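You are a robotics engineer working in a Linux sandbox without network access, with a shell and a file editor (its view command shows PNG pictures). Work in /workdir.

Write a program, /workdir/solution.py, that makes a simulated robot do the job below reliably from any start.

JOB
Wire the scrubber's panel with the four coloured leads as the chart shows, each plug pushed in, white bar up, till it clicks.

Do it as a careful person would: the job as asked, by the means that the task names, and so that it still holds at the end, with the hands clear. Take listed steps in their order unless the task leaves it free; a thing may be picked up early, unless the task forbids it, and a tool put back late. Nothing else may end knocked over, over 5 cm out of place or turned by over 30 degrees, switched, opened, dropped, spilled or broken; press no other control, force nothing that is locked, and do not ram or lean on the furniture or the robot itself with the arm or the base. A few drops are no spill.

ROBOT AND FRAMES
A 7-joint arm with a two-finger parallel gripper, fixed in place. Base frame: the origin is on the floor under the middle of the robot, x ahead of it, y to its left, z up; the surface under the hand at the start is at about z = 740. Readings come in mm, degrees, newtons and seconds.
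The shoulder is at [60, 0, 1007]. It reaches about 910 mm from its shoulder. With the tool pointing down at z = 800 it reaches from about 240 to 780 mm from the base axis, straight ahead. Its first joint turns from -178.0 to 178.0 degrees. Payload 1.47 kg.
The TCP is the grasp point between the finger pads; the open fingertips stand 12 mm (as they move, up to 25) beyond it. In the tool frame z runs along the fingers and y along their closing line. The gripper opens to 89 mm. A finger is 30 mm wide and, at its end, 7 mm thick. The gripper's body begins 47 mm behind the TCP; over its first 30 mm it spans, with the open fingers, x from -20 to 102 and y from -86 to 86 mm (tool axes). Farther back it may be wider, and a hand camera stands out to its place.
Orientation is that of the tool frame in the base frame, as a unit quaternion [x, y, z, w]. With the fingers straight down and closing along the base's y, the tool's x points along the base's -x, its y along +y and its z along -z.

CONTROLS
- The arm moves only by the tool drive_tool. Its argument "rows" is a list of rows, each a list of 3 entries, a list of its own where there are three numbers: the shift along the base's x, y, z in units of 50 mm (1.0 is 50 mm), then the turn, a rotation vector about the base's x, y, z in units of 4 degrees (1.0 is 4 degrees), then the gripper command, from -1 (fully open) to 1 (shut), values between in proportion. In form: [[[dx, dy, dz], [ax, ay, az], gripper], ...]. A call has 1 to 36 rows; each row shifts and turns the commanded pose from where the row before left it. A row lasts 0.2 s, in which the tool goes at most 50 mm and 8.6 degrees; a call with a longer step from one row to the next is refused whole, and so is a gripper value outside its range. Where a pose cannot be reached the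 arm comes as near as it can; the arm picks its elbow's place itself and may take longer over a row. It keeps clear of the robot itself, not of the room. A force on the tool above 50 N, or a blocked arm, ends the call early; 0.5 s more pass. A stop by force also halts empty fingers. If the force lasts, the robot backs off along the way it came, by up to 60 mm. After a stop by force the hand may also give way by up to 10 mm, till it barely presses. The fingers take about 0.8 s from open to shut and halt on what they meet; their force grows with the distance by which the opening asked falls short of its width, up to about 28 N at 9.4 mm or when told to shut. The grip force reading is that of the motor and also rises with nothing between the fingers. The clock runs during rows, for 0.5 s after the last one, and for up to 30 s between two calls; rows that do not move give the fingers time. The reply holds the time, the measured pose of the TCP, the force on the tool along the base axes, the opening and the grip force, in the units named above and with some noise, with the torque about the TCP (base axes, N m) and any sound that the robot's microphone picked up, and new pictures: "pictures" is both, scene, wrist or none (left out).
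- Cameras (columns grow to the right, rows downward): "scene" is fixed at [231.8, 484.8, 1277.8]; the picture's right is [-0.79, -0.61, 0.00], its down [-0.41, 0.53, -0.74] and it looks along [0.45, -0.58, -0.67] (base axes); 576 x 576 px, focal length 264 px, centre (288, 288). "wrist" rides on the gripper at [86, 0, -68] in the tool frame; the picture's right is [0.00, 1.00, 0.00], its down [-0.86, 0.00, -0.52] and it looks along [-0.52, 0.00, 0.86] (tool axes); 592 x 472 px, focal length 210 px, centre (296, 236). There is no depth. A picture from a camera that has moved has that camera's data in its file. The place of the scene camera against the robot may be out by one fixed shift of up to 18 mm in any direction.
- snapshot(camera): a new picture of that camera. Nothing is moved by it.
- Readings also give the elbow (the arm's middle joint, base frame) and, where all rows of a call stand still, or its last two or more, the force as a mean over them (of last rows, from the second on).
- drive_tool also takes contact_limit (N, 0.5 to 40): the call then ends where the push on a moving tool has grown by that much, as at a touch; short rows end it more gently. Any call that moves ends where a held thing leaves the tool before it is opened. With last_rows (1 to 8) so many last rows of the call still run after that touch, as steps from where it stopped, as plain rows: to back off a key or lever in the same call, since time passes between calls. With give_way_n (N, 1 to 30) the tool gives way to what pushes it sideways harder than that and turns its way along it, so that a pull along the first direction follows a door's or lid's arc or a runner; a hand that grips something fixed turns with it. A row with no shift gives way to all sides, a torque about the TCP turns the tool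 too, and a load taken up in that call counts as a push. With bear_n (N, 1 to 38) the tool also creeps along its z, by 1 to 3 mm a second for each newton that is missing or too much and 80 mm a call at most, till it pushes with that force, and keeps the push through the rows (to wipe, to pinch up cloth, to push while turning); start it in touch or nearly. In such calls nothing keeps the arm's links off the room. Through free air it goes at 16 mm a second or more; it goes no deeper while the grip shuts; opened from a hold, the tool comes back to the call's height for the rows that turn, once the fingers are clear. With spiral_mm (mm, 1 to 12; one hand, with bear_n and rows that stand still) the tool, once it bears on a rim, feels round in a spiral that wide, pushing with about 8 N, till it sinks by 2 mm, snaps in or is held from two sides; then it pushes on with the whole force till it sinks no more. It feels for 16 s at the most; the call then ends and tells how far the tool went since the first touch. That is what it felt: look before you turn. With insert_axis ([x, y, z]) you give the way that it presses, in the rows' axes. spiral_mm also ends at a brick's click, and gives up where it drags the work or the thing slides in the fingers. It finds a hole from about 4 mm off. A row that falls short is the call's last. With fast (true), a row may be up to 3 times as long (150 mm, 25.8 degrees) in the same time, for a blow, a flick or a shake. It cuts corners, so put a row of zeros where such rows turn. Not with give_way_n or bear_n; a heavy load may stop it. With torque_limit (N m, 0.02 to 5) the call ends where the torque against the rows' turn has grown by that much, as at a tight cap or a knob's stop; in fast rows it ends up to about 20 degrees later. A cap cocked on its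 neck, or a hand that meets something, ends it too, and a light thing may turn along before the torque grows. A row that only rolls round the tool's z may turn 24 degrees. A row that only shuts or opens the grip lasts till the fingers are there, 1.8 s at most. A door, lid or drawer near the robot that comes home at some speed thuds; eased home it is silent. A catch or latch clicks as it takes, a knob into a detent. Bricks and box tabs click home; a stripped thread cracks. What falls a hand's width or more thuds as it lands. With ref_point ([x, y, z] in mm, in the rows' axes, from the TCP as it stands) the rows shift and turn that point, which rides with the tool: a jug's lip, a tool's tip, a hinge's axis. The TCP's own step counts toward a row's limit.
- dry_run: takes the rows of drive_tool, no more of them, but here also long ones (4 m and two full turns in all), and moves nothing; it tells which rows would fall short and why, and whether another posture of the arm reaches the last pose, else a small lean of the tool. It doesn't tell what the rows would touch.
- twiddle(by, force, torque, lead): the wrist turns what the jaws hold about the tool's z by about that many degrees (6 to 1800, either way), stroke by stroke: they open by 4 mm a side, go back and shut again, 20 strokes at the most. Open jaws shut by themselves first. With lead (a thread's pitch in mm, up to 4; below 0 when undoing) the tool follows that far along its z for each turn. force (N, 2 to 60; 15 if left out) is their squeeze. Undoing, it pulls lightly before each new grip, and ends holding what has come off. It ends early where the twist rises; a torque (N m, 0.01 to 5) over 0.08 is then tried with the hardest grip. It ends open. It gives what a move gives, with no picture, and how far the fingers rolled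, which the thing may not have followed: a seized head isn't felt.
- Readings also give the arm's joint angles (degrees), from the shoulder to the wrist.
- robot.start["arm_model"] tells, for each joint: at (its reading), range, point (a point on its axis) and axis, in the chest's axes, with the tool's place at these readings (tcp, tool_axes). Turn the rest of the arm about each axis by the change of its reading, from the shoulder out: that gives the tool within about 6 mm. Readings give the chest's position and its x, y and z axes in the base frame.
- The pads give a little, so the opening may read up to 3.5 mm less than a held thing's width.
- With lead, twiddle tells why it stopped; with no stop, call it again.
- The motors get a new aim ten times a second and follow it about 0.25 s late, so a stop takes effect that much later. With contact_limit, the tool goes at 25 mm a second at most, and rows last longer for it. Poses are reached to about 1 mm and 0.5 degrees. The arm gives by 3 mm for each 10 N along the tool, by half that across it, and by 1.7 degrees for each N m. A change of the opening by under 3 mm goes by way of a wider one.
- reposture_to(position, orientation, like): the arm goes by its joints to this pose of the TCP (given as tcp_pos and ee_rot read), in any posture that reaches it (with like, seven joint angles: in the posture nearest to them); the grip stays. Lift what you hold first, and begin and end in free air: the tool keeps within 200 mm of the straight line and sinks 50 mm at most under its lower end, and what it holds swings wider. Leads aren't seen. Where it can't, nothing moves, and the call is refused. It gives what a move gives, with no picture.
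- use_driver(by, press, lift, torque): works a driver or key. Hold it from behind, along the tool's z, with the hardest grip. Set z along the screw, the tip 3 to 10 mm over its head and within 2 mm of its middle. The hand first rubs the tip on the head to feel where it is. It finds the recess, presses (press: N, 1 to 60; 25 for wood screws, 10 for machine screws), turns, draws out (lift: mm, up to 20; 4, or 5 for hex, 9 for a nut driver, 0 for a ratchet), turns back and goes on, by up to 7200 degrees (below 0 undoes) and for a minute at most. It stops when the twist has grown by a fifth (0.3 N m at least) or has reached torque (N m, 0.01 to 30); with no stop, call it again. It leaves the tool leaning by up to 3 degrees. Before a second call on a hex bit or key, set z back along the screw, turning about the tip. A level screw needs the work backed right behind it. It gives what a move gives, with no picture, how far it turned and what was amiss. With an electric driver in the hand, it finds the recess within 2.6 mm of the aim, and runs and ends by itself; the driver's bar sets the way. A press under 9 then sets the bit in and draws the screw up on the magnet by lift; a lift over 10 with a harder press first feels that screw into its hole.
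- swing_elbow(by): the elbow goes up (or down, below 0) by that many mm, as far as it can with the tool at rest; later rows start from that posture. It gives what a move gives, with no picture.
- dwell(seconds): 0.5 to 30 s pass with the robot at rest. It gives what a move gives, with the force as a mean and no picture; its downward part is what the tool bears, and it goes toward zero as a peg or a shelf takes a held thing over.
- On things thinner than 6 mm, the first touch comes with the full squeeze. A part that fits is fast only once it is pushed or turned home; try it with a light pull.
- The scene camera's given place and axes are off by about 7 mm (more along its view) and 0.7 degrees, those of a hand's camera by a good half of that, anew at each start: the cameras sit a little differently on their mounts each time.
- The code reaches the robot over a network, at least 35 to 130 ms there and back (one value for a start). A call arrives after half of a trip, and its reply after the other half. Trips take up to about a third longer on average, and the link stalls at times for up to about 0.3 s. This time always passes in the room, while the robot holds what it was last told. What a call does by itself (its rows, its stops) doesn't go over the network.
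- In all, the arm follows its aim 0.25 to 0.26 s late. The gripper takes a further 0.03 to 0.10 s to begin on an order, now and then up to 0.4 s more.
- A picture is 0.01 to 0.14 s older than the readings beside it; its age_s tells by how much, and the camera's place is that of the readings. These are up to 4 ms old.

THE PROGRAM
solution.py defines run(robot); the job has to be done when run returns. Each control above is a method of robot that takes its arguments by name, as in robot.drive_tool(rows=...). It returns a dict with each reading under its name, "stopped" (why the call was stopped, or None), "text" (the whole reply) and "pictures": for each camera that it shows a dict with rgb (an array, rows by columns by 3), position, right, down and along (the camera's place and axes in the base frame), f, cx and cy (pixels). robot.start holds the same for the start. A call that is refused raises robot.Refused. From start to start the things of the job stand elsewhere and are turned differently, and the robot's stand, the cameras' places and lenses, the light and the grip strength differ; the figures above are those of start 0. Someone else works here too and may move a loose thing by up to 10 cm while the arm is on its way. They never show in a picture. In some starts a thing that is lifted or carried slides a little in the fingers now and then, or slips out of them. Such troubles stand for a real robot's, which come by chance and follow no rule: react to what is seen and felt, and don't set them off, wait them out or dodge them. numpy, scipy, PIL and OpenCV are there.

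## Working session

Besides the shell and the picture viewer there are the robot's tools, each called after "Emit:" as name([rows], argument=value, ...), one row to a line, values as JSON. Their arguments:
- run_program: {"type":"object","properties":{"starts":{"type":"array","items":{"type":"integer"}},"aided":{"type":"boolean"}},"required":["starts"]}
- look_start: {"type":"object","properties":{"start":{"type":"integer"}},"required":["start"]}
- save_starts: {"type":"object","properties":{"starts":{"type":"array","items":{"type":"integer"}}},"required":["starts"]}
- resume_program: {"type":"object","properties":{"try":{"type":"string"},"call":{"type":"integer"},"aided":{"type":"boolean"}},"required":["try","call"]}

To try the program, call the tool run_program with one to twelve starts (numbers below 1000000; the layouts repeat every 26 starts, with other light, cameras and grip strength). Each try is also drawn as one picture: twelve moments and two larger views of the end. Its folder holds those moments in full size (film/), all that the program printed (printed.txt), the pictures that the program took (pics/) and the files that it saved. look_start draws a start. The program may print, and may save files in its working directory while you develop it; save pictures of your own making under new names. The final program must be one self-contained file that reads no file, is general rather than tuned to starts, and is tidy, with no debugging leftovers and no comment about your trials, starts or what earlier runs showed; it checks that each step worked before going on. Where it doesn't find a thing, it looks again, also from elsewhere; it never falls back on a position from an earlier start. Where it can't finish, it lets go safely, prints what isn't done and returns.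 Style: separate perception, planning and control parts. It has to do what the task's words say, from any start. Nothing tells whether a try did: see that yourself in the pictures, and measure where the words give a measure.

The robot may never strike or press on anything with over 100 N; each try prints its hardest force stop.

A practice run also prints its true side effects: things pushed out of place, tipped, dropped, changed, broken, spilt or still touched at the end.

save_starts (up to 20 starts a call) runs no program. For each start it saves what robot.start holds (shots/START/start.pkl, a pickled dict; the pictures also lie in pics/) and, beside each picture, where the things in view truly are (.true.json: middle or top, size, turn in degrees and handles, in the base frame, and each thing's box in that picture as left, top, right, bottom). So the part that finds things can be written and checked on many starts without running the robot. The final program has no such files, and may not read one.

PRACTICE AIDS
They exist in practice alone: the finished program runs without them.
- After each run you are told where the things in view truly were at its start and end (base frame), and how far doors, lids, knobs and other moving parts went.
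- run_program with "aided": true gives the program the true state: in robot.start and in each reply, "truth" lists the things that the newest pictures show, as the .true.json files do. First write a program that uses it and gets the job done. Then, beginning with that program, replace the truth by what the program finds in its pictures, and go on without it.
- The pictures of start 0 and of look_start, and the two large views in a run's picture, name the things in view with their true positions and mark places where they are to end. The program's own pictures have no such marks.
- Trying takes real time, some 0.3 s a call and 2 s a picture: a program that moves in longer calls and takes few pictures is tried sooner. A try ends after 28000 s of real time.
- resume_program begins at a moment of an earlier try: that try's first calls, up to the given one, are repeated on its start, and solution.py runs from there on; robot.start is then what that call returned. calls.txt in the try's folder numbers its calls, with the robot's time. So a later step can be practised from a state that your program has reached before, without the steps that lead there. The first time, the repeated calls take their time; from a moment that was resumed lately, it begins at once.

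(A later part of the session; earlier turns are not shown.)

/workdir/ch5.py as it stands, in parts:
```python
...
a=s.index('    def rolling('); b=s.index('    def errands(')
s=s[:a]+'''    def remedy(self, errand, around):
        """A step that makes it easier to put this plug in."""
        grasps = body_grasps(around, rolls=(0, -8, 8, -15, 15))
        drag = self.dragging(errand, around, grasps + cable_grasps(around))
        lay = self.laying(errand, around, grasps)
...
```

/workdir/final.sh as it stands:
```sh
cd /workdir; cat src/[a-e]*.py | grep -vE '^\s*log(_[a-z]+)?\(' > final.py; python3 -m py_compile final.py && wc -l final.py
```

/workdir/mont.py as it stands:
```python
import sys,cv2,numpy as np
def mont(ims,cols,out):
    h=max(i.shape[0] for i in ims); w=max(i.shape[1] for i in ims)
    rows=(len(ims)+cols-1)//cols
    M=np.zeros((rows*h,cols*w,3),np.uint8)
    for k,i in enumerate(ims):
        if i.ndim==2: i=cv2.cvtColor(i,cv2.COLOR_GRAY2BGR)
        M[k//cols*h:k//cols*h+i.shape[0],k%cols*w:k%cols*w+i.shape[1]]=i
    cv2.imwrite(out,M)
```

```bash
cd /workdir && sh final.sh && cp final.py solution.py && cp final.py final_v11.py && grep -nE "log|open\(['\"]|pickle|truth" solution.py | head; md5sum solution.py
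```

```text
2053 final.py
237:    shade = np.log(cv2.GaussianBlur(view.grey, (0, 0), 0.8) + 15)
a500e5e6a7e9caef8e27e4f1c7cddacd  solution.py
```

Emit:
run_program(starts=[1040,1041,1042,1043,1044,1045,1046,1047,1048,1049,1050,1051])

```text
start 1040: the program ran to its end; ended at 747 s after 399 calls; force stops 0; side effects: none; picture: runs/041_start1040/film.png
truly, at the start (base frame, mm): red lead middle [372.0, 116.0, 743.0]; red plug middle [494.0, 84.0, 748.0], turned 145.0 degrees; red plug middle [429.0, 3.0, 748.0], turned 146.0 degrees; blue lead middle [369.0, 279.0, 743.0]; blue plug middle [489.0, 316.0, 748.0], turned 173.0 degrees; blue plug middle [477.0, 213.0, 748.0], turned 178.0 degrees; yellow lead middle [413.0, -197.0, 743.0]; yellow plug middle [524.0, -138.0, 748.0], turned -179.0 degrees; yellow plug middle [531.0, -241.0, 748.0], turned 180.0 degrees; green lead middle [347.0, -126.0, 745.0]; green plug middle [464.0, -76.0, 748.0], turned -66.0 degrees; green plug middle [460.0, -185.0, 748.0], turned 177.0 degrees
truly, at the end (base frame, mm): red lead middle [467.0, 106.0, 764.0]; red plug middle [562.0, 240.0, 780.0], turned -76.0 degrees; red plug middle [562.0, -25.0, 780.0], turned -64.0 degrees; blue lead middle [458.0, 33.0, 759.0]; blue plug middle [562.0, 140.0, 780.0], turned -20.0 degrees; blue plug middle [562.0, -75.0, 780.0], turned -21.0 degrees; yellow lead middle [466.0, -107.0, 765.0]; yellow plug middle [562.0, 25.0, 780.0], turned 64.0 degrees; yellow plug middle [562.0, -240.0, 780.0], turned 38.0 degrees; green lead middle [458.0, -232.0, 759.0]; green plug middle [562.0, -125.0, 780.0], turned 39.0 degrees; green plug middle [562.0, -340.0, 780.0], turned -3.0 degrees
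Setback with a blue plug: the plug has slid too far in the fingers
All eight plugs are home.

start 1041: the program ran to its end; ended at 732 s after 460 calls; force stops 0; side effects: none; picture: runs/041_start1041/film.png
truly, at the start (base frame, mm): red lead middle [401.0, -151.0, 743.0]; red plug middle [478.0, -52.0, 748.0], turned -149.0 degrees; red plug middle [527.0, -143.0, 748.0], turned -148.0 degrees; blue lead middle [330.0, 94.0, 743.0]; blue plug middle [456.0, 99.0, 748.0], turned 158.0 degrees; blue plug middle [417.0, 3.0, 748.0], turned 164.0 degrees; yellow lead middle [413.0, -511.0, 743.0]; yellow plug middle [531.0, -465.0, 748.0], turned 172.0 degrees; yellow plug middle [525.0, -569.0, 748.0], turned 175.0 degrees; green lead middle [395.0, -369.0, 743.0]; green plug middle [487.0, -283.0, 748.0], turned -159.0 degrees; green plug middle [521.0, -381.0, 748.0], turned -163.0 degrees
truly, at the end (base frame, mm): red lead middle [467.0, -44.0, 762.0]; red plug middle [562.0, 90.0, 779.0], turned -2.0 degrees; red plug middle [562.0, -175.0, 780.0], turned -10.0 degrees; blue lead middle [458.0, -117.0, 759.0]; blue plug middle [562.0, -10.0, 780.0], turned -67.0 degrees; blue plug middle [562.0, -225.0, 780.0], turned -7.0 degrees; yellow lead middle [466.0, -259.0, 765.0]; yellow plug middle [562.0, -125.0, 780.0], turned 79.0 degrees; green lead middle [458.0, -382.0, 758.0]; green plug middle [562.0, -275.0, 780.0], turned -19.0 degrees
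Setback with a blue plug: the plug has slid too far in the fingers
Setback with a yellow plug: something is under the fingers
All eight plugs are home.

start 1042: the program ran to its end; ended at 913 s after 498 calls; force stops 0; side effects: none; picture: runs/041_start1042/film.png
truly, at the start (base frame, mm): red lead middle [314.0, 355.0, 743.0]; red plug middle [314.0, 482.0, 748.0], turned -112.0 degrees; red plug middle [409.0, 439.0, 748.0], turned -114.0 degrees; blue lead middle [171.0, 505.0, 743.0]; blue plug middle [182.0, 631.0, 748.0], turned -119.0 degrees; blue plug middle [273.0, 580.0, 748.0], turned -115.0 degrees; yellow lead middle [550.0, 144.0, 743.0]; yellow plug middle [648.0, 225.0, 748.0], turned -170.0 degrees; yellow plug middle [675.0, 124.0, 748.0], turned -166.0 degrees; green lead middle [393.0, 348.0, 745.0]; green plug middle [495.0, 422.0, 748.0], turned -128.0 degrees; green plug middle [515.0, 320.0, 748.0], turned -30.0 degrees
truly, at the end (base frame, mm): red lead middle [327.0, 477.0, 759.0]; red plug middle [299.0, 638.0, 780.0], turned 5.0 degrees; red plug middle [486.0, 450.0, 780.0], turned 5.0 degrees; blue lead middle [372.0, 417.0, 759.0]; blue plug middle [369.0, 567.0, 780.0], turned -23.0 degrees; blue plug middle [521.0, 415.0, 780.0], turned 73.0 degrees; yellow lead middle [478.0, 323.0, 765.0]; yellow plug middle [451.0, 486.0, 780.0], turned -107.0 degrees; yellow plug middle [638.0, 298.0, 780.0], turned -84.0 degrees; green lead middle [559.0, 231.0, 759.0]; green plug middle [557.0, 380.0, 780.0], turned 115.0 degrees; green plug middle [709.0, 228.0, 780.0], turned -27.0 degrees
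Setback with a red plug: the arm was stopped: stopped in row 6: the held thing left the tool; the commanded pose is now the measured one
All eight plugs are home.

start 1043: the program ran to its end; ended at 698 s after 392 calls; force stops 0; side effects: none; picture: runs/041_start1043/film.png
truly, at the start (base frame, mm): red lead middle [322.0, 334.0, 743.0]; red plug middle [415.0, 421.0, 748.0], turned -158.0 degrees; red plug middle [448.0, 322.0, 748.0], turned -157.0 degrees; blue lead middle [232.0, 449.0, 743.0]; blue plug middle [290.0, 561.0, 748.0], turned -142.0 degrees; blue plug middle [355.0, 479.0, 748.0], turned -137.0 degrees; yellow lead middle [522.0, 184.0, 745.0]; yellow plug middle [612.0, 270.0, 748.0], turned -116.0 degrees; yellow plug middle [650.0, 173.0, 748.0], turned 74.0 degrees; green lead middle [420.0, 205.0, 743.0]; green plug middle [519.0, 283.0, 748.0], turned -165.0 degrees; green plug middle [544.0, 182.0, 748.0], turned -170.0 degrees
truly, at the end (base frame, mm): red lead middle [397.0, 407.0, 759.0]; red plug middle [369.0, 567.0, 780.0], turned -49.0 degrees; red plug middle [556.0, 380.0, 780.0], turned 95.0 degrees; blue lead middle [443.0, 347.0, 760.0]; blue plug middle [440.0, 496.0, 780.0], turned -162.0 degrees; blue plug middle [592.0, 344.0, 780.0], turned 119.0 degrees; yellow lead middle [547.0, 254.0, 763.0]; yellow plug middle [521.0, 415.0, 780.0], turned 92.0 degrees; green lead middle [629.0, 160.0, 761.0]; green plug middle [627.0, 309.0, 781.0], turned -139.0 degrees
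All eight plugs are home.

start 1044: the program ran to its end; ended at 710 s after 397 calls; force stops 0; side effects: none; picture: runs/041_start1044/film.png
truly, at the start (base frame, mm): red lead middle [451.0, 167.0, 745.0]; red plug middle [425.0, 290.0, 748.0], turned -48.0 degrees; red plug middle [527.0, 269.0, 748.0], turned -114.0 degrees; blue lead middle [359.0, 333.0, 743.0]; blue plug middle [424.0, 432.0, 748.0], turned 40.0 degrees; blue plug middle [491.0, 353.0, 748.0], turned 13.0 degrees; yellow lead middle [523.0, -54.0, 742.0]; yellow plug middle [578.0, 60.0, 748.0], turned -166.0 degrees; yellow plug middle [645.0, -20.0, 748.0], turned -140.0 degrees; green lead middle [503.0, 102.0, 745.0]; green plug middle [573.0, 207.0, 749.0], turned -150.0 degrees; green plug middle [630.0, 118.0, 748.0], turned -168.0 degrees
truly, at the end (base frame, mm): red lead middle [440.0, 294.0, 765.0]; red plug middle [405.0, 461.0, 780.0], turned 71.0 degrees; red plug middle [592.0, 273.0, 780.0], turned 11.0 degrees; blue lead middle [468.0, 259.0, 762.0]; blue plug middle [475.0, 390.0, 780.0], turned 34.0 degrees; blue plug middle [627.0, 238.0, 780.0], turned 47.0 degrees; yellow lead middle [585.0, 147.0, 761.0]; yellow plug middle [557.0, 309.0, 780.0], turned 76.0 degrees; yellow plug middle [744.0, 121.0, 780.0], turned -21.0 degrees; green lead middle [664.0, 55.0, 759.0]; green plug middle [663.0, 203.0, 780.0], turned -23.0 degrees; green plug middle [815.0, 51.0, 780.0], turned 102.0 degrees
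All eight plugs are home.

start 1045: the program ran to its end; ended at 1171 s after 653 calls; force stops 0; side effects: none; picture: runs/041_start1045/film.png
truly, at the start (base frame, mm): red lead middle [394.0, 291.0, 743.0]; red plug middle [415.0, 415.0, 748.0], turned -120.0 degrees; red plug middle [501.0, 357.0, 748.0], turned -119.0 degrees; blue lead middle [300.0, 437.0, 743.0]; blue plug middle [285.0, 562.0, 748.0], turned -107.0 degrees; blue plug middle [385.0, 531.0, 748.0], turned -103.0 degrees; yellow lead middle [543.0, 0.0, 742.0]; yellow plug middle [574.0, 123.0, 748.0], turned -127.0 degrees; yellow plug middle [655.0, 59.0, 748.0], turned -77.0 degrees; green lead middle [505.0, 117.0, 743.0]; green plug middle [498.0, 228.0, 748.0], turned 68.0 degrees; green plug middle [600.0, 213.0, 748.0], turned 61.0 degrees
truly, at the end (base frame, mm): red lead middle [398.0, 406.0, 758.0]; red plug middle [369.0, 567.0, 780.0], turned 8.0 degrees; red plug middle [557.0, 380.0, 780.0], turned 22.0 degrees; blue lead middle [442.0, 348.0, 760.0]; blue plug middle [440.0, 496.0, 780.0], turned 135.0 degrees; blue plug middle [592.0, 344.0, 780.0], turned 21.0 degrees; yellow lead middle [547.0, 255.0, 762.0]; yellow plug middle [521.0, 415.0, 779.0], turned 37.0 degrees; yellow plug middle [708.0, 227.0, 780.0], turned -116.0 degrees; green lead middle [622.0, 170.0, 760.0]; green plug middle [627.0, 309.0, 780.0], turned -37.0 degrees; green plug middle [779.0, 157.0, 780.0], turned -117.0 degrees
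Setback with a green plug: out of reach
Setback with a green plug: out of reach
Setback with a green plug: out of reach
Setback with a green plug: the arm was stopped: stopped in row 3: the force on the tool changed by as much as was asked; the commanded pose now lies on the row's line, as far along as the tool got
Setback with a green plug: the arm was stopped: stopped in row 4: the force on the tool changed by as much as was asked; the commanded pose now lies on the row's line, as far along as the tool got
Setback with a green plug: the fingers did not close squarely on the plug's body alone
All eight plugs are home.

start 1046: the program ran to its end; ended at 841 s after 490 calls; force stops 0; side effects: none; picture: runs/041_start1046/film.png
truly, at the start (base frame, mm): red lead middle [401.0, 298.0, 743.0]; red plug middle [444.0, 416.0, 748.0], turned -131.0 degrees; red plug middle [518.0, 344.0, 748.0], turned -130.0 degrees; blue lead middle [268.0, 512.0, 743.0]; blue plug middle [358.0, 600.0, 748.0], turned -160.0 degrees; blue plug middle [394.0, 503.0, 748.0], turned -155.0 degrees; yellow lead middle [525.0, 36.0, 743.0]; yellow plug middle [595.0, 141.0, 748.0], turned 177.0 degrees; yellow plug middle [650.0, 53.0, 748.0], turned -124.0 degrees; green lead middle [532.0, 137.0, 751.0]; green plug middle [541.0, 263.0, 748.0], turned 67.0 degrees; green plug middle [629.0, 207.0, 748.0], turned -123.0 degrees
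truly, at the end (base frame, mm): red lead middle [433.0, 369.0, 762.0]; red plug middle [405.0, 532.0, 780.0], turned -8.0 degrees; red plug middle [592.0, 344.0, 780.0], turned 78.0 degrees; blue lead middle [478.0, 311.0, 759.0]; blue plug middle [475.0, 461.0, 780.0], turned 77.0 degrees; blue plug middle [627.0, 309.0, 780.0], turned 49.0 degrees; yellow lead middle [583.0, 219.0, 763.0]; yellow plug middle [557.0, 380.0, 780.0], turned 58.0 degrees; yellow plug middle [744.0, 192.0, 780.0], turned 103.0 degrees; green lead middle [670.0, 122.0, 767.0]; green plug middle [663.0, 274.0, 780.0], turned 87.0 degrees; green plug middle [815.0, 121.0, 780.0], turned 87.0 degrees
Setback with a red plug: something is under the fingers
Setback with a red plug: something is under the fingers
Setback with a green plug: the plug has slid too far in the fingers
All eight plugs are home.

start 1047: the program ran to its end; ended at 641 s after 357 calls; force stops 0; side effects: none; picture: runs/041_start1047/film.png
truly, at the start (base frame, mm): red lead middle [410.0, 233.0, 743.0]; red plug middle [405.0, 359.0, 748.0], turned -108.0 degrees; red plug middle [501.0, 320.0, 748.0], turned -108.0 degrees; blue lead middle [307.0, 347.0, 743.0]; blue plug middle [291.0, 472.0, 748.0], turned -107.0 degrees; blue plug middle [391.0, 442.0, 748.0], turned -102.0 degrees; yellow lead middle [628.0, 10.0, 743.0]; yellow plug middle [699.0, 115.0, 748.0], turned -153.0 degrees; yellow plug middle [753.0, 26.0, 748.0], turned -149.0 degrees; green lead middle [522.0, 120.0, 743.0]; green plug middle [551.0, 242.0, 748.0], turned -126.0 degrees; green plug middle [633.0, 179.0, 748.0], turned -130.0 degrees
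truly, at the end (base frame, mm): red lead middle [397.0, 336.0, 759.0]; red plug middle [369.0, 496.0, 780.0], turned 0.0 degrees; red plug middle [556.0, 309.0, 780.0], turned 98.0 degrees; blue lead middle [442.0, 277.0, 759.0]; blue plug middle [440.0, 426.0, 780.0], turned 116.0 degrees; blue plug middle [592.0, 274.0, 780.0], turned 107.0 degrees; yellow lead middle [557.0, 177.0, 764.0]; yellow plug middle [521.0, 344.0, 780.0], turned 102.0 degrees; yellow plug middle [708.0, 157.0, 780.0], turned 73.0 degrees; green lead middle [618.0, 118.0, 762.0]; green plug middle [627.0, 238.0, 780.0], turned 109.0 degrees; green plug middle [779.0, 86.0, 780.0], turned 125.0 degrees
All eight plugs are home.

start 1048: the program ran to its end; ended at 860 s after 462 calls; force stops 0; side effects: none; picture: runs/041_start1048/film.png
truly, at the start (base frame, mm): red lead middle [293.0, 408.0, 743.0]; red plug middle [393.0, 485.0, 748.0], turned -167.0 degrees; red plug middle [417.0, 384.0, 748.0], turned -177.0 degrees; blue lead middle [184.0, 366.0, 743.0]; blue plug middle [239.0, 480.0, 748.0], turned -141.0 degrees; blue plug middle [306.0, 400.0, 749.0], turned -140.0 degrees; yellow lead middle [573.0, 10.0, 743.0]; yellow plug middle [585.0, 136.0, 748.0], turned -135.0 degrees; yellow plug middle [676.0, 84.0, 748.0], turned -107.0 degrees; green lead middle [484.0, 257.0, 743.0]; green plug middle [592.0, 322.0, 748.0], turned -172.0 degrees; green plug middle [604.0, 219.0, 748.0], turned -176.0 degrees
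truly, at the end (base frame, mm): red lead middle [361.0, 441.0, 765.0]; red plug middle [334.0, 602.0, 780.0], turned -24.0 degrees; red plug middle [521.0, 415.0, 780.0], turned -128.0 degrees; blue lead middle [408.0, 382.0, 759.0]; blue plug middle [405.0, 532.0, 780.0], turned 124.0 degrees; blue plug middle [557.0, 380.0, 780.0], turned 25.0 degrees; yellow lead middle [513.0, 290.0, 759.0]; yellow plug middle [486.0, 450.0, 780.0], turned -19.0 degrees
All eight plugs are home.

start 1049: the program ran to its end; ended at 714 s after 395 calls; force stops 0; side effects: none; picture: runs/041_start1049/film.png
truly, at the start (base frame, mm): red lead middle [269.0, 294.0, 743.0]; red plug middle [318.0, 411.0, 748.0], turned -133.0 degrees; red plug middle [389.0, 335.0, 748.0], turned -132.0 degrees; blue lead middle [152.0, 499.0, 743.0]; blue plug middle [216.0, 608.0, 748.0], turned -144.0 degrees; blue plug middle [276.0, 523.0, 748.0], turned -140.0 degrees; yellow lead middle [585.0, 61.0, 743.0]; yellow plug middle [640.0, 175.0, 748.0], turned -145.0 degrees; yellow plug middle [707.0, 94.0, 748.0], turned -142.0 degrees; green lead middle [415.0, 260.0, 743.0]; green plug middle [460.0, 377.0, 748.0], turned -134.0 degrees; green plug middle [533.0, 303.0, 748.0], turned -138.0 degrees
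truly, at the end (base frame, mm): red lead middle [326.0, 406.0, 762.0]; red plug middle [299.0, 567.0, 780.0], turned 28.0 degrees; red plug middle [486.0, 380.0, 780.0], turned 40.0 degrees; blue lead middle [373.0, 346.0, 760.0]; blue plug middle [369.0, 496.0, 780.0], turned 8.0 degrees; blue plug middle [521.0, 344.0, 780.0], turned 42.0 degrees; yellow lead middle [476.0, 254.0, 762.0]; yellow plug middle [450.0, 415.0, 779.0], turned 37.0 degrees; yellow plug middle [638.0, 228.0, 780.0], turned 64.0 degrees; green lead middle [559.0, 160.0, 758.0]; green plug middle [556.0, 309.0, 780.0], turned 34.0 degrees; green plug middle [708.0, 157.0, 780.0], turned 75.0 degrees
All eight plugs are home.

start 1050: the program ran to its end; ended at 704 s after 376 calls; force stops 0; side effects: none; picture: runs/041_start1050/film.png
truly, at the start (base frame, mm): red lead middle [362.0, 253.0, 743.0]; red plug middle [399.0, 374.0, 748.0], turned -126.0 degrees; red plug middle [477.0, 305.0, 748.0], turned -123.0 degrees; blue lead middle [234.0, 302.0, 744.0]; blue plug middle [318.0, 396.0, 748.0], turned -152.0 degrees; blue plug middle [361.0, 302.0, 748.0], turned -156.0 degrees; yellow lead middle [548.0, -26.0, 743.0]; yellow plug middle [619.0, 79.0, 748.0], turned -161.0 degrees; yellow plug middle [673.0, -10.0, 748.0], turned -140.0 degrees; green lead middle [544.0, 126.0, 743.0]; green plug middle [602.0, 238.0, 748.0], turned -140.0 degrees; green plug middle [667.0, 156.0, 748.0], turned -144.0 degrees
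truly, at the end (base frame, mm): red lead middle [362.0, 369.0, 763.0]; red plug middle [334.0, 532.0, 780.0], turned -45.0 degrees; red plug middle [521.0, 344.0, 780.0], turned 39.0 degrees; blue lead middle [408.0, 312.0, 759.0]; blue plug middle [405.0, 461.0, 780.0], turned -36.0 degrees; blue plug middle [557.0, 309.0, 780.0], turned -37.0 degrees; yellow lead middle [511.0, 220.0, 763.0]; yellow plug middle [486.0, 380.0, 780.0], turned -31.0 degrees; yellow plug middle [673.0, 192.0, 780.0], turned 169.0 degrees; green lead middle [594.0, 124.0, 760.0]; green plug middle [592.0, 273.0, 780.0], turned -153.0 degrees; green plug middle [744.0, 121.0, 780.0], turned -97.0 degrees
All eight plugs are home.

start 1051: the program ran to its end; ended at 698 s after 392 calls; force stops 0; side effects: none; picture: runs/041_start1051/film.png
truly, at the start (base frame, mm): red lead middle [427.0, -80.0, 743.0]; red plug middle [505.0, 19.0, 748.0], turned -151.0 degrees; red plug middle [554.0, -73.0, 748.0], turned -144.0 degrees; blue lead middle [314.0, 154.0, 743.0]; blue plug middle [436.0, 186.0, 748.0], turned 157.0 degrees; blue plug middle [418.0, 83.0, 748.0], turned -180.0 degrees; yellow lead middle [417.0, -388.0, 743.0]; yellow plug middle [537.0, -347.0, 748.0], turned 169.0 degrees; yellow plug middle [527.0, -450.0, 748.0], turned 173.0 degrees; green lead middle [327.0, -104.0, 744.0]; green plug middle [437.0, -42.0, 748.0], turned -176.0 degrees; green plug middle [445.0, -153.0, 748.0], turned -175.0 degrees
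truly, at the end (base frame, mm): red lead middle [467.0, 56.0, 764.0]; red plug middle [562.0, 190.0, 780.0], turned -67.0 degrees; red plug middle [562.0, -75.0, 780.0], turned -44.0 degrees; blue lead middle [458.0, -18.0, 760.0]; blue plug middle [562.0, 90.0, 780.0], turned -41.0 degrees; blue plug middle [562.0, -125.0, 780.0], turned -63.0 degrees; yellow lead middle [467.0, -158.0, 762.0]; yellow plug middle [562.0, -25.0, 780.0], turned -21.0 degrees; green lead middle [458.0, -282.0, 759.0]; green plug middle [562.0, -175.0, 780.0], turned -30.0 degrees
All eight plugs are home.
```

```bash
cd /workdir && python3 ends.py 041 1040:0:562:240 1041:0:562:90 1042:45:299:638 1043:45:369:567 1044:45:405:461 1045:45:369:567 1046:45:405:532 1047:45:369:496 1048:45:334:602 1049:45:299:567 1050:45:334:532 1051:0:562:190
```

```text
(no output)
```

View /workdir/v/a.png

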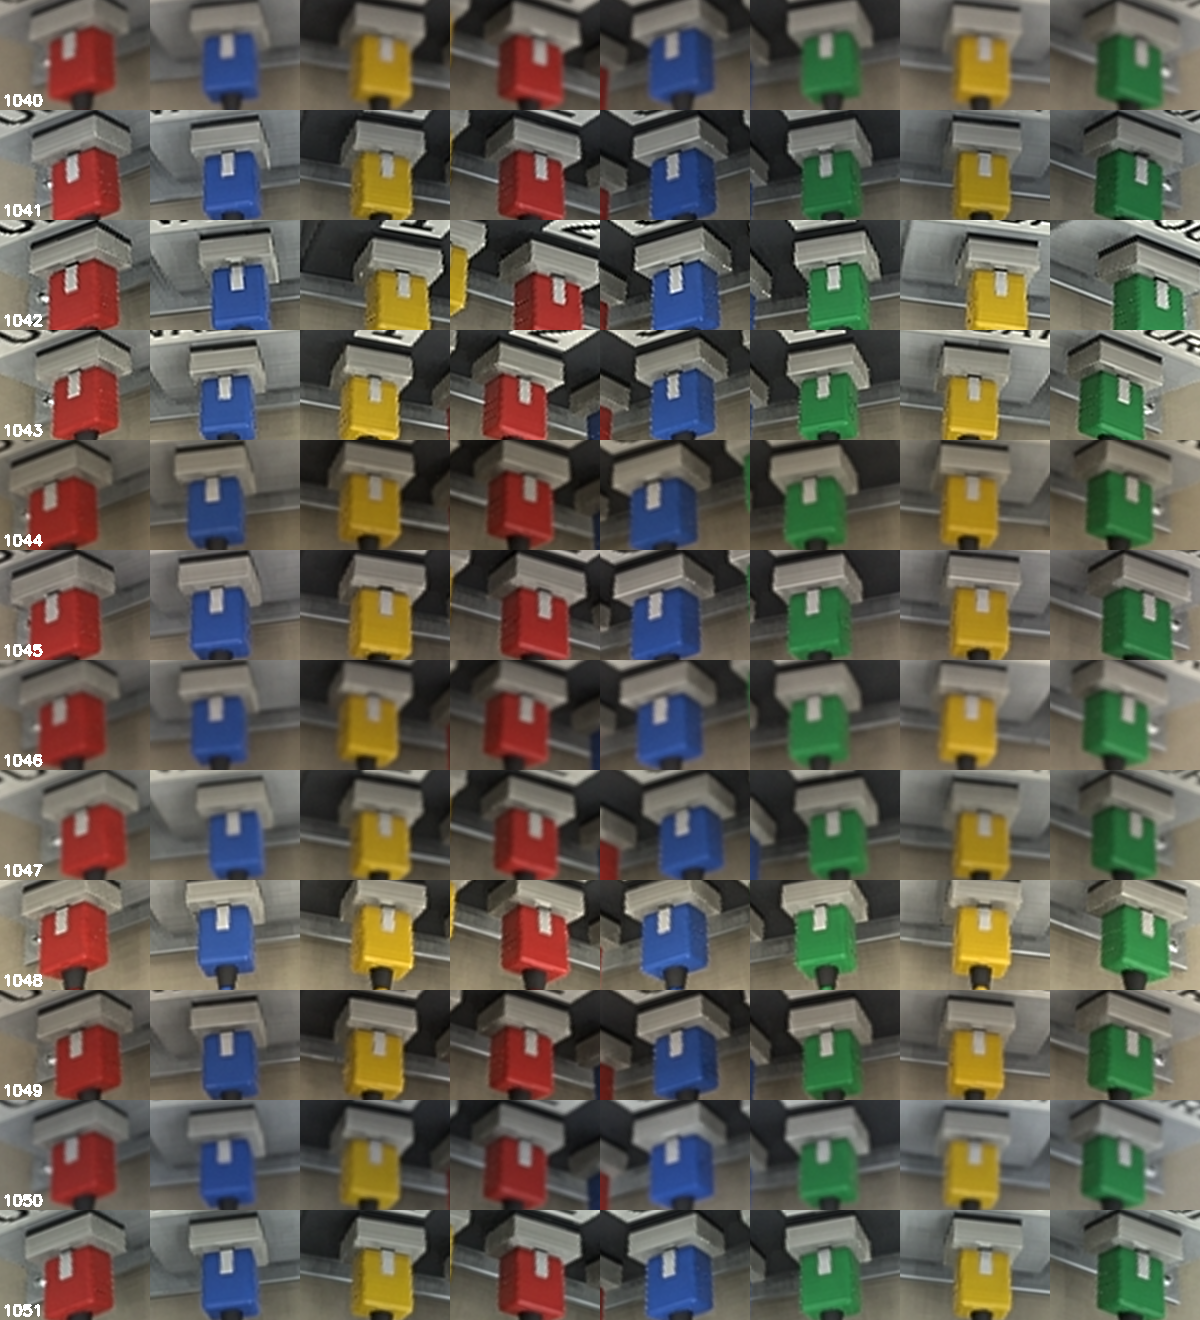

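Emit:
run_program(starts=[1052,1053,1054,1055,1056,1057,1058,1059,1060,1061,1062,1063])

```text
start 1052: the program ran to its end; ended at 831 s after 491 calls; force stops 0; side effects: none; picture: runs/042_start1052/film.png
truly, at the start (base frame, mm): red lead middle [390.0, 304.0, 743.0]; red plug middle [454.0, 414.0, 748.0], turned -135.0 degrees; red plug middle [502.0, 344.0, 748.0], turned -134.0 degrees; blue lead middle [187.0, 324.0, 741.0]; blue plug middle [246.0, 435.0, 748.0], turned -154.0 degrees; blue plug middle [310.0, 353.0, 748.0], turned -138.0 degrees; yellow lead middle [621.0, -32.0, 743.0]; yellow plug middle [620.0, 95.0, 748.0], turned -123.0 degrees; yellow plug middle [715.0, 52.0, 748.0], turned -112.0 degrees; green lead middle [487.0, 239.0, 743.0]; green plug middle [582.0, 321.0, 748.0], turned -157.0 degrees; green plug middle [612.0, 221.0, 748.0], turned -169.0 degrees
truly, at the end (base frame, mm): red lead middle [398.0, 407.0, 759.0]; red plug middle [369.0, 567.0, 780.0], turned -35.0 degrees; red plug middle [556.0, 380.0, 780.0], turned 134.0 degrees; blue lead middle [443.0, 346.0, 761.0]; blue plug middle [440.0, 496.0, 780.0], turned 122.0 degrees; blue plug middle [592.0, 344.0, 780.0], turned 99.0 degrees; yellow lead middle [547.0, 254.0, 763.0]; yellow plug middle [521.0, 415.0, 780.0], turned 124.0 degrees; yellow plug middle [708.0, 228.0, 780.0], turned 117.0 degrees; green lead middle [630.0, 160.0, 759.0]; green plug middle [627.0, 309.0, 780.0], turned 119.0 degrees; green plug middle [779.0, 157.0, 780.0], turned 128.0 degrees
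Setback with a blue plug: the arm could not go on from the grasp
Setback with a blue plug: the arm could not go on from the grasp
All eight plugs are home.

start 1053: the program ran to its end; ended at 741 s after 415 calls; force stops 0; side effects: none; picture: runs/042_start1053/film.png
truly, at the start (base frame, mm): red lead middle [411.0, 180.0, 745.0]; red plug middle [433.0, 302.0, 748.0], turned -93.0 degrees; red plug middle [521.0, 246.0, 748.0], turned 66.0 degrees; blue lead middle [201.0, 336.0, 743.0]; blue plug middle [277.0, 437.0, 748.0], turned -98.0 degrees; yellow lead middle [691.0, 29.0, 743.0]; yellow plug middle [677.0, 155.0, 748.0], turned -113.0 degrees; yellow plug middle [776.0, 122.0, 748.0], turned -126.0 degrees; green lead middle [422.0, 175.0, 743.0]; green plug middle [494.0, 299.0, 748.0], turned 81.0 degrees; green plug middle [545.0, 166.0, 748.0], turned -161.0 degrees
truly, at the end (base frame, mm): red lead middle [335.0, 400.0, 764.0]; red plug middle [299.0, 567.0, 780.0], turned -9.0 degrees; red plug middle [486.0, 380.0, 780.0], turned -30.0 degrees; blue lead middle [366.0, 365.0, 763.0]; blue plug middle [369.0, 496.0, 780.0], turned 179.0 degrees; blue plug middle [521.0, 344.0, 780.0], turned -53.0 degrees; yellow lead middle [470.0, 266.0, 763.0]; yellow plug middle [451.0, 415.0, 780.0], turned 6.0 degrees; yellow plug middle [638.0, 228.0, 780.0], turned -5.0 degrees; green lead middle [557.0, 162.0, 760.0]; green plug middle [557.0, 309.0, 780.0], turned 67.0 degrees; green plug middle [709.0, 157.0, 780.0], turned 108.0 degrees
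All eight plugs are home.

start 1054: the program ran to its end; ended at 819 s after 475 calls; force stops 0; side effects: none; picture: runs/042_start1054/film.png
truly, at the start (base frame, mm): red lead middle [429.0, -158.0, 743.0]; red plug middle [538.0, -93.0, 748.0], turned -170.0 degrees; red plug middle [550.0, -196.0, 748.0], turned -169.0 degrees; blue lead middle [468.0, 188.0, 743.0]; blue plug middle [594.0, 191.0, 748.0], turned 157.0 degrees; blue plug middle [554.0, 95.0, 748.0], turned 162.0 degrees; yellow lead middle [315.0, -410.0, 743.0]; yellow plug middle [440.0, -391.0, 748.0], turned 138.0 degrees; yellow plug middle [412.0, -491.0, 748.0], turned 175.0 degrees; green lead middle [385.0, -321.0, 743.0]; green plug middle [488.0, -275.0, 748.0], turned 4.0 degrees; green plug middle [508.0, -377.0, 748.0], turned -32.0 degrees
truly, at the end (base frame, mm): red lead middle [467.0, -44.0, 763.0]; red plug middle [562.0, 90.0, 780.0], turned -41.0 degrees; red plug middle [562.0, -175.0, 780.0], turned 12.0 degrees; blue lead middle [458.0, -117.0, 759.0]; blue plug middle [562.0, -10.0, 780.0], turned -31.0 degrees; blue plug middle [562.0, -225.0, 780.0], turned -43.0 degrees; yellow lead middle [466.0, -260.0, 764.0]; yellow plug middle [562.0, -125.0, 780.0], turned -4.0 degrees; green lead middle [470.0, -364.0, 763.0]; green plug middle [562.0, -275.0, 780.0], turned -23.0 degrees
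All eight plugs are home.

start 1055: the program ran to its end; ended at 788 s after 434 calls; force stops 0; side effects: none; picture: runs/042_start1055/film.png
truly, at the start (base frame, mm): red lead middle [371.0, 353.0, 743.0]; red plug middle [421.0, 469.0, 748.0], turned -134.0 degrees; red plug middle [491.0, 392.0, 748.0], turned -133.0 degrees; blue lead middle [179.0, 575.0, 743.0]; blue plug middle [275.0, 657.0, 748.0], turned -164.0 degrees; blue plug middle [304.0, 557.0, 748.0], turned -159.0 degrees; yellow lead middle [602.0, 33.0, 743.0]; yellow plug middle [657.0, 136.0, 748.0], turned -147.0 degrees; yellow plug middle [715.0, 87.0, 748.0], turned -141.0 degrees; green lead middle [555.0, 188.0, 743.0]; green plug middle [547.0, 313.0, 748.0], turned -107.0 degrees; green plug middle [644.0, 278.0, 748.0], turned -117.0 degrees
truly, at the end (base frame, mm): red lead middle [362.0, 441.0, 763.0]; red plug middle [334.0, 602.0, 780.0], turned 6.0 degrees; red plug middle [521.0, 415.0, 780.0], turned 10.0 degrees; blue lead middle [407.0, 382.0, 759.0]; blue plug middle [405.0, 532.0, 780.0], turned 9.0 degrees; blue plug middle [556.0, 379.0, 779.0], turned 39.0 degrees; yellow lead middle [512.0, 291.0, 759.0]; yellow plug middle [486.0, 450.0, 780.0], turned 25.0 degrees
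All eight plugs are home.

start 1056: the program ran to its end; ended at 690 s after 370 calls; force stops 0; side effects: none; picture: runs/042_start1056/film.png
truly, at the start (base frame, mm): red lead middle [275.0, 291.0, 743.0]; red plug middle [345.0, 396.0, 748.0], turned -145.0 degrees; red plug middle [400.0, 308.0, 748.0], turned -143.0 degrees; blue lead middle [200.0, 420.0, 743.0]; blue plug middle [256.0, 533.0, 748.0], turned -141.0 degrees; blue plug middle [322.0, 452.0, 748.0], turned -136.0 degrees; yellow lead middle [524.0, 84.0, 743.0]; yellow plug middle [610.0, 177.0, 748.0], turned -162.0 degrees; yellow plug middle [651.0, 81.0, 748.0], turned -158.0 degrees; green lead middle [424.0, 240.0, 743.0]; green plug middle [524.0, 317.0, 748.0], turned 13.0 degrees; green plug middle [547.0, 216.0, 748.0], turned 13.0 degrees
truly, at the end (base frame, mm): red lead middle [327.0, 405.0, 763.0]; red plug middle [299.0, 567.0, 780.0], turned 130.0 degrees; red plug middle [486.0, 380.0, 780.0], turned 135.0 degrees; blue lead middle [373.0, 346.0, 760.0]; blue plug middle [369.0, 496.0, 780.0], turned 168.0 degrees; blue plug middle [521.0, 344.0, 780.0], turned 129.0 degrees; yellow lead middle [478.0, 253.0, 763.0]; yellow plug middle [450.0, 415.0, 780.0], turned 135.0 degrees; yellow plug middle [638.0, 228.0, 780.0], turned -178.0 degrees; green lead middle [559.0, 160.0, 759.0]; green plug middle [557.0, 309.0, 780.0], turned -34.0 degrees; green plug middle [709.0, 157.0, 780.0], turned 45.0 degrees
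All eight plugs are home.

start 1057: the program ran to its end; ended at 708 s after 421 calls; force stops 0; side effects: none; picture: runs/042_start1057/film.png
truly, at the start (base frame, mm): red lead middle [373.0, 214.0, 743.0]; red plug middle [376.0, 340.0, 748.0], turned -112.0 degrees; red plug middle [470.0, 295.0, 748.0], turned -111.0 degrees; blue lead middle [246.0, 306.0, 743.0]; blue plug middle [240.0, 432.0, 748.0], turned -111.0 degrees; blue plug middle [337.0, 394.0, 748.0], turned -107.0 degrees; yellow lead middle [559.0, 64.0, 743.0]; yellow plug middle [668.0, 125.0, 748.0], turned -175.0 degrees; yellow plug middle [679.0, 22.0, 748.0], turned -149.0 degrees; green lead middle [484.0, 101.0, 745.0]; green plug middle [519.0, 223.0, 748.0], turned -91.0 degrees; green plug middle [597.0, 155.0, 748.0], turned -131.0 degrees; wiring chart middle [759.0, 526.0, 910.0], turned -45.0 degrees
truly, at the end (base frame, mm): red lead middle [362.0, 370.0, 763.0]; red plug middle [334.0, 532.0, 780.0], turned 16.0 degrees; red plug middle [521.0, 344.0, 780.0], turned 12.0 degrees; blue lead middle [408.0, 312.0, 759.0]; blue plug middle [405.0, 461.0, 780.0], turned 26.0 degrees; blue plug middle [557.0, 309.0, 780.0], turned -30.0 degrees; yellow lead middle [512.0, 219.0, 762.0]; yellow plug middle [486.0, 380.0, 780.0], turned 52.0 degrees; yellow plug middle [673.0, 192.0, 780.0], turned 119.0 degrees; green lead middle [594.0, 124.0, 760.0]; green plug middle [592.0, 274.0, 780.0], turned -38.0 degrees; green plug middle [744.0, 121.0, 780.0], turned 17.0 degrees
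All eight plugs are home.

start 1058: the program ran to its end; ended at 648 s after 385 calls; force stops 0; side effects: none; picture: runs/042_start1058/film.png
truly, at the start (base frame, mm): red lead middle [375.0, -83.0, 743.0]; red plug middle [481.0, -16.0, 748.0], turned -165.0 degrees; red plug middle [497.0, -118.0, 748.0], turned -159.0 degrees; blue lead middle [409.0, 161.0, 743.0]; blue plug middle [530.0, 199.0, 748.0], turned 174.0 degrees; blue plug middle [518.0, 96.0, 748.0], turned 178.0 degrees; yellow lead middle [360.0, -358.0, 743.0]; yellow plug middle [486.0, -360.0, 748.0], turned 150.0 degrees; yellow plug middle [442.0, -455.0, 748.0], turned 153.0 degrees; green lead middle [341.0, -201.0, 743.0]; green plug middle [464.0, -166.0, 748.0], turned 164.0 degrees; green plug middle [445.0, -268.0, 748.0], turned 166.0 degrees
truly, at the end (base frame, mm): red lead middle [467.0, 7.0, 763.0]; red plug middle [562.0, 140.0, 780.0], turned -61.0 degrees; red plug middle [562.0, -125.0, 780.0], turned -70.0 degrees; blue lead middle [459.0, -75.0, 759.0]; blue plug middle [562.0, 40.0, 780.0], turned -83.0 degrees; blue plug middle [562.0, -175.0, 780.0], turned -61.0 degrees; yellow lead middle [467.0, -209.0, 763.0]; yellow plug middle [562.0, -75.0, 780.0], turned -61.0 degrees; yellow plug middle [562.0, -340.0, 780.0], turned -70.0 degrees; green lead middle [458.0, -333.0, 760.0]; green plug middle [562.0, -225.0, 780.0], turned -53.0 degrees; green plug middle [562.0, -440.0, 780.0], turned -62.0 degrees
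All eight plugs are home.

start 1059: the program ran to its end; ended at 779 s after 422 calls; force stops 0; side effects: none; picture: runs/042_start1059/film.png
truly, at the start (base frame, mm): red lead middle [433.0, 234.0, 743.0]; red plug middle [409.0, 358.0, 748.0], turned -100.0 degrees; red plug middle [510.0, 334.0, 748.0], turned -99.0 degrees; blue lead middle [235.0, 507.0, 743.0]; blue plug middle [295.0, 618.0, 748.0], turned -142.0 degrees; blue plug middle [358.0, 536.0, 748.0], turned -138.0 degrees; yellow lead middle [596.0, 18.0, 745.0]; yellow plug middle [608.0, 146.0, 749.0], turned -118.0 degrees; yellow plug middle [693.0, 92.0, 748.0], turned -134.0 degrees; green lead middle [592.0, 144.0, 743.0]; green plug middle [562.0, 267.0, 748.0], turned -97.0 degrees; green plug middle [664.0, 248.0, 748.0], turned -103.0 degrees
truly, at the end (base frame, mm): red lead middle [398.0, 405.0, 761.0]; red plug middle [369.0, 567.0, 779.0], turned 49.0 degrees; red plug middle [556.0, 380.0, 780.0], turned 69.0 degrees; blue lead middle [442.0, 347.0, 759.0]; blue plug middle [440.0, 496.0, 780.0], turned 26.0 degrees; blue plug middle [592.0, 344.0, 779.0], turned 42.0 degrees; yellow lead middle [547.0, 255.0, 762.0]; yellow plug middle [521.0, 415.0, 780.0], turned 55.0 degrees; yellow plug middle [708.0, 228.0, 780.0], turned 74.0 degrees; green lead middle [630.0, 160.0, 758.0]; green plug middle [627.0, 309.0, 780.0], turned 37.0 degrees; green plug middle [779.0, 157.0, 780.0], turned 19.0 degrees
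All eight plugs are home.

start 1060: the program ran to its end; ended at 747 s after 409 calls; force stops 0; side effects: none; picture: runs/042_start1060/film.png
truly, at the start (base frame, mm): red lead middle [430.0, 316.0, 743.0]; red plug middle [471.0, 436.0, 748.0], turned -130.0 degrees; red plug middle [547.0, 365.0, 748.0], turned -129.0 degrees; blue lead middle [268.0, 383.0, 743.0]; blue plug middle [250.0, 508.0, 748.0], turned -106.0 degrees; blue plug middle [350.0, 479.0, 748.0], turned -102.0 degrees; yellow lead middle [726.0, 5.0, 743.0]; yellow plug middle [692.0, 127.0, 748.0], turned -104.0 degrees; yellow plug middle [795.0, 111.0, 748.0], turned -100.0 degrees; green lead middle [584.0, 158.0, 743.0]; green plug middle [603.0, 283.0, 748.0], turned -121.0 degrees; green plug middle [690.0, 227.0, 748.0], turned -125.0 degrees
truly, at the end (base frame, mm): red lead middle [397.0, 405.0, 763.0]; red plug middle [369.0, 567.0, 780.0], turned 133.0 degrees; red plug middle [557.0, 380.0, 780.0], turned 98.0 degrees; blue lead middle [443.0, 347.0, 759.0]; blue plug middle [440.0, 496.0, 780.0], turned 131.0 degrees; blue plug middle [592.0, 344.0, 780.0], turned 97.0 degrees; yellow lead middle [547.0, 254.0, 765.0]; yellow plug middle [521.0, 415.0, 780.0], turned 94.0 degrees; yellow plug middle [709.0, 228.0, 780.0], turned 96.0 degrees; green lead middle [630.0, 160.0, 759.0]; green plug middle [627.0, 309.0, 780.0], turned 119.0 degrees; green plug middle [779.0, 157.0, 780.0], turned 122.0 degrees
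All eight plugs are home.

start 1061: the program ran to its end; ended at 761 s after 429 calls; force stops 0; side effects: none; picture: runs/042_start1061/film.png
truly, at the start (base frame, mm): red lead middle [390.0, 220.0, 743.0]; red plug middle [466.0, 321.0, 748.0], turned -148.0 degrees; red plug middle [516.0, 230.0, 748.0], turned -147.0 degrees; blue lead middle [314.0, 354.0, 743.0]; blue plug middle [351.0, 475.0, 748.0], turned -131.0 degrees; blue plug middle [429.0, 407.0, 748.0], turned -126.0 degrees; yellow lead middle [844.0, -92.0, 743.0]; yellow plug middle [808.0, 29.0, 748.0], turned -103.0 degrees; yellow plug middle [911.0, 15.0, 748.0], turned -99.0 degrees; green lead middle [544.0, 110.0, 743.0]; green plug middle [590.0, 228.0, 748.0], turned -134.0 degrees; green plug middle [663.0, 153.0, 748.0], turned -138.0 degrees
truly, at the end (base frame, mm): red lead middle [432.0, 300.0, 764.0]; red plug middle [405.0, 461.0, 780.0], turned 131.0 degrees; red plug middle [592.0, 274.0, 780.0], turned 145.0 degrees; blue lead middle [478.0, 241.0, 759.0]; blue plug middle [475.0, 390.0, 780.0], turned 96.0 degrees; blue plug middle [627.0, 238.0, 780.0], turned -6.0 degrees; yellow lead middle [592.0, 141.0, 763.0]; yellow plug middle [557.0, 309.0, 780.0], turned 122.0 degrees; green lead middle [653.0, 83.0, 762.0]; green plug middle [663.0, 203.0, 780.0], turned -48.0 degrees
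Setback with a red plug: the arm was stopped: stopped in row 5: the held thing left the tool; the commanded pose is now the measured one
All eight plugs are home.

start 1062: the program ran to its end; ended at 717 s after 409 calls; force stops 0; side effects: none; picture: runs/042_start1062/film.png
truly, at the start (base frame, mm): red lead middle [328.0, 281.0, 743.0]; red plug middle [324.0, 407.0, 748.0], turned -108.0 degrees; red plug middle [420.0, 368.0, 748.0], turned -110.0 degrees; blue lead middle [167.0, 442.0, 743.0]; blue plug middle [217.0, 558.0, 748.0], turned -137.0 degrees; blue plug middle [287.0, 482.0, 748.0], turned -133.0 degrees; yellow lead middle [547.0, 108.0, 743.0]; yellow plug middle [578.0, 231.0, 748.0], turned -134.0 degrees; yellow plug middle [660.0, 166.0, 748.0], turned -130.0 degrees; green lead middle [409.0, 182.0, 743.0]; green plug middle [450.0, 297.0, 748.0], turned -131.0 degrees; green plug middle [519.0, 241.0, 748.0], turned -135.0 degrees
truly, at the end (base frame, mm): red lead middle [291.0, 441.0, 764.0]; red plug middle [263.0, 602.0, 780.0], turned -150.0 degrees; red plug middle [450.0, 415.0, 780.0], turned 147.0 degrees; blue lead middle [337.0, 382.0, 759.0]; blue plug middle [334.0, 532.0, 779.0], turned 52.0 degrees; blue plug middle [486.0, 380.0, 780.0], turned 123.0 degrees; yellow lead middle [441.0, 289.0, 765.0]; yellow plug middle [415.0, 450.0, 780.0], turned 116.0 degrees; green plug middle [521.0, 344.0, 780.0], turned 88.0 degrees
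All eight plugs are home.

start 1063: the program ran to its end; ended at 670 s after 392 calls; force stops 0; side effects: none; picture: runs/042_start1063/film.png
truly, at the start (base frame, mm): red lead middle [310.0, 358.0, 743.0]; red plug middle [386.0, 459.0, 748.0], turned -147.0 degrees; red plug middle [436.0, 369.0, 748.0], turned -146.0 degrees; blue lead middle [239.0, 507.0, 743.0]; blue plug middle [287.0, 624.0, 748.0], turned -136.0 degrees; blue plug middle [359.0, 549.0, 748.0], turned -132.0 degrees; yellow lead middle [513.0, 123.0, 745.0]; yellow plug middle [525.0, 249.0, 748.0], turned -120.0 degrees; yellow plug middle [615.0, 197.0, 748.0], turned 129.0 degrees; green lead middle [493.0, 208.0, 743.0]; green plug middle [490.0, 334.0, 748.0], turned -113.0 degrees; green plug middle [586.0, 294.0, 748.0], turned -115.0 degrees
truly, at the end (base frame, mm): red lead middle [362.0, 442.0, 758.0]; red plug middle [334.0, 602.0, 780.0], turned 104.0 degrees; red plug middle [521.0, 415.0, 780.0], turned 52.0 degrees; blue lead middle [407.0, 382.0, 759.0]; blue plug middle [404.0, 531.0, 779.0], turned 59.0 degrees; blue plug middle [557.0, 380.0, 780.0], turned 63.0 degrees; yellow lead middle [513.0, 290.0, 759.0]; yellow plug middle [486.0, 450.0, 780.0], turned 92.0 degrees; yellow plug middle [673.0, 263.0, 780.0], turned 79.0 degrees; green lead middle [591.0, 199.0, 759.0]; green plug middle [592.0, 344.0, 780.0], turned 83.0 degrees; green plug middle [744.0, 192.0, 780.0], turned 127.0 degrees
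All eight plugs are home.
```

Emit:
run_program(starts=[1064,1065])

```text
start 1064: the program ran to its end; ended at 665 s after 397 calls; force stops 0; side effects: none; picture: runs/043_start1064/film.png
truly, at the start (base frame, mm): red lead middle [412.0, -18.0, 743.0]; red plug middle [537.0, -2.0, 748.0], turned 154.0 degrees; red plug middle [506.0, -102.0, 748.0], turned 166.0 degrees; blue lead middle [329.0, 42.0, 745.0]; blue plug middle [404.0, 143.0, 748.0], turned -131.0 degrees; blue plug middle [455.0, 52.0, 748.0], turned -149.0 degrees; yellow lead middle [334.0, -325.0, 745.0]; yellow plug middle [428.0, -241.0, 748.0], turned -59.0 degrees; yellow plug middle [459.0, -340.0, 748.0], turned -162.0 degrees; green lead middle [406.0, -330.0, 743.0]; green plug middle [515.0, -265.0, 748.0], turned -172.0 degrees; green plug middle [525.0, -369.0, 748.0], turned 152.0 degrees
truly, at the end (base frame, mm): red lead middle [469.0, 7.0, 758.0]; red plug middle [562.0, 140.0, 780.0], turned 10.0 degrees; red plug middle [562.0, -125.0, 780.0], turned -29.0 degrees; blue lead middle [458.0, -69.0, 760.0]; blue plug middle [562.0, 40.0, 780.0], turned -27.0 degrees; blue plug middle [562.0, -175.0, 780.0], turned -55.0 degrees; yellow lead middle [467.0, -208.0, 763.0]; yellow plug middle [562.0, -75.0, 780.0], turned -71.0 degrees; yellow plug middle [562.0, -340.0, 780.0], turned -82.0 degrees; green lead middle [458.0, -332.0, 759.0]; green plug middle [562.0, -225.0, 780.0], turned -19.0 degrees; green plug middle [562.0, -440.0, 780.0], turned -58.0 degrees
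All eight plugs are home.

start 1065: the program ran to its end; ended at 783 s after 408 calls; force stops 0; side effects: none; picture: runs/043_start1065/film.png
truly, at the start (base frame, mm): red lead middle [452.0, 287.0, 743.0]; red plug middle [522.0, 390.0, 748.0], turned -124.0 degrees; red plug middle [578.0, 302.0, 748.0], turned -136.0 degrees; blue lead middle [334.0, 407.0, 743.0]; blue plug middle [388.0, 521.0, 748.0], turned -140.0 degrees; blue plug middle [456.0, 442.0, 748.0], turned -135.0 degrees; yellow lead middle [472.0, 56.0, 742.0]; yellow plug middle [562.0, 139.0, 749.0], turned -162.0 degrees; yellow plug middle [599.0, 49.0, 748.0], turned -169.0 degrees; green lead middle [481.0, 179.0, 745.0]; green plug middle [498.0, 310.0, 749.0], turned -120.0 degrees; green plug middle [594.0, 236.0, 748.0], turned -115.0 degrees
truly, at the end (base frame, mm): red lead middle [370.0, 435.0, 765.0]; red plug middle [334.0, 602.0, 780.0], turned 2.0 degrees; red plug middle [521.0, 415.0, 780.0], turned 66.0 degrees; blue lead middle [398.0, 399.0, 761.0]; blue plug middle [405.0, 532.0, 780.0], turned 5.0 degrees; blue plug middle [557.0, 380.0, 780.0], turned -32.0 degrees; yellow lead middle [511.0, 289.0, 766.0]; yellow plug middle [486.0, 450.0, 780.0], turned -55.0 degrees; yellow plug middle [673.0, 263.0, 780.0], turned 65.0 degrees; green lead middle [594.0, 195.0, 759.0]; green plug middle [592.0, 344.0, 780.0], turned 70.0 degrees; green plug middle [744.0, 192.0, 780.0], turned -59.0 degrees
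All eight plugs are home.
```

```bash
cd /workdir && python3 ends.py 043 1064:0:562:140 1065:45:334:602 && cp v/a.png v/b.png && python3 ends.py 042 1052:45:369:567 1053:45:299:567 1054:0:562:90 1055:45:334:602 1056:45:299:567 1057:45:334:532 1058:0:562:140 1059:45:369:567 1060:45:369:567 1061:45:405:461 1062:45:263:602 1063:45:334:602 && python3 -c "
import cv2,numpy as np
cv2.imwrite('v/c.png',np.vstack([cv2.imread('v/a.png'),cv2.imread('v/b.png')]))"; md5sum solution.py runs/04[123]_start*/solution.py | cut -c1-32 | sort | uniq -c; grep -H -v "All eight" runs/04[123]_start*/printed.txt | cut -c6-150
```

```text
     27 a500e5e6a7e9caef8e27e4f1c7cddacd
041_start1040/printed.txt:Setback with a blue plug: the plug has slid too far in the fingers
041_start1041/printed.txt:Setback with a blue plug: the plug has slid too far in the fingers
041_start1041/printed.txt:Setback with a yellow plug: something is under the fingers
041_start1042/printed.txt:Setback with a red plug: the arm was stopped: stopped in row 6: the held thing left the tool; the commanded pose is now
041_start1045/printed.txt:Setback with a green plug: out of reach
041_start1045/printed.txt:Setback with a green plug: out of reach
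041_start1045/printed.txt:Setback with a green plug: out of reach
041_start1045/printed.txt:Setback with a green plug: the arm was stopped: stopped in row 3: the force on the tool changed by as much as was asked
041_start1045/printed.txt:Setback with a green plug: the arm was stopped: stopped in row 4: the force on the tool changed by as much as was asked
041_start1045/printed.txt:Setback with a green plug: the fingers did not close squarely on the plug's body alone
041_start1046/printed.txt:Setback with a red plug: something is under the fingers
041_start1046/printed.txt:Setback with a red plug: something is under the fingers
041_start1046/printed.txt:Setback with a green plug: the plug has slid too far in the fingers
042_start1052/printed.txt:Setback with a blue plug: the arm could not go on from the grasp
042_start1052/printed.txt:Setback with a blue plug: the arm could not go on from the grasp
042_start1061/printed.txt:Setback with a red plug: the arm was stopped: stopped in row 5: the held thing left the tool; the commanded pose is now
```

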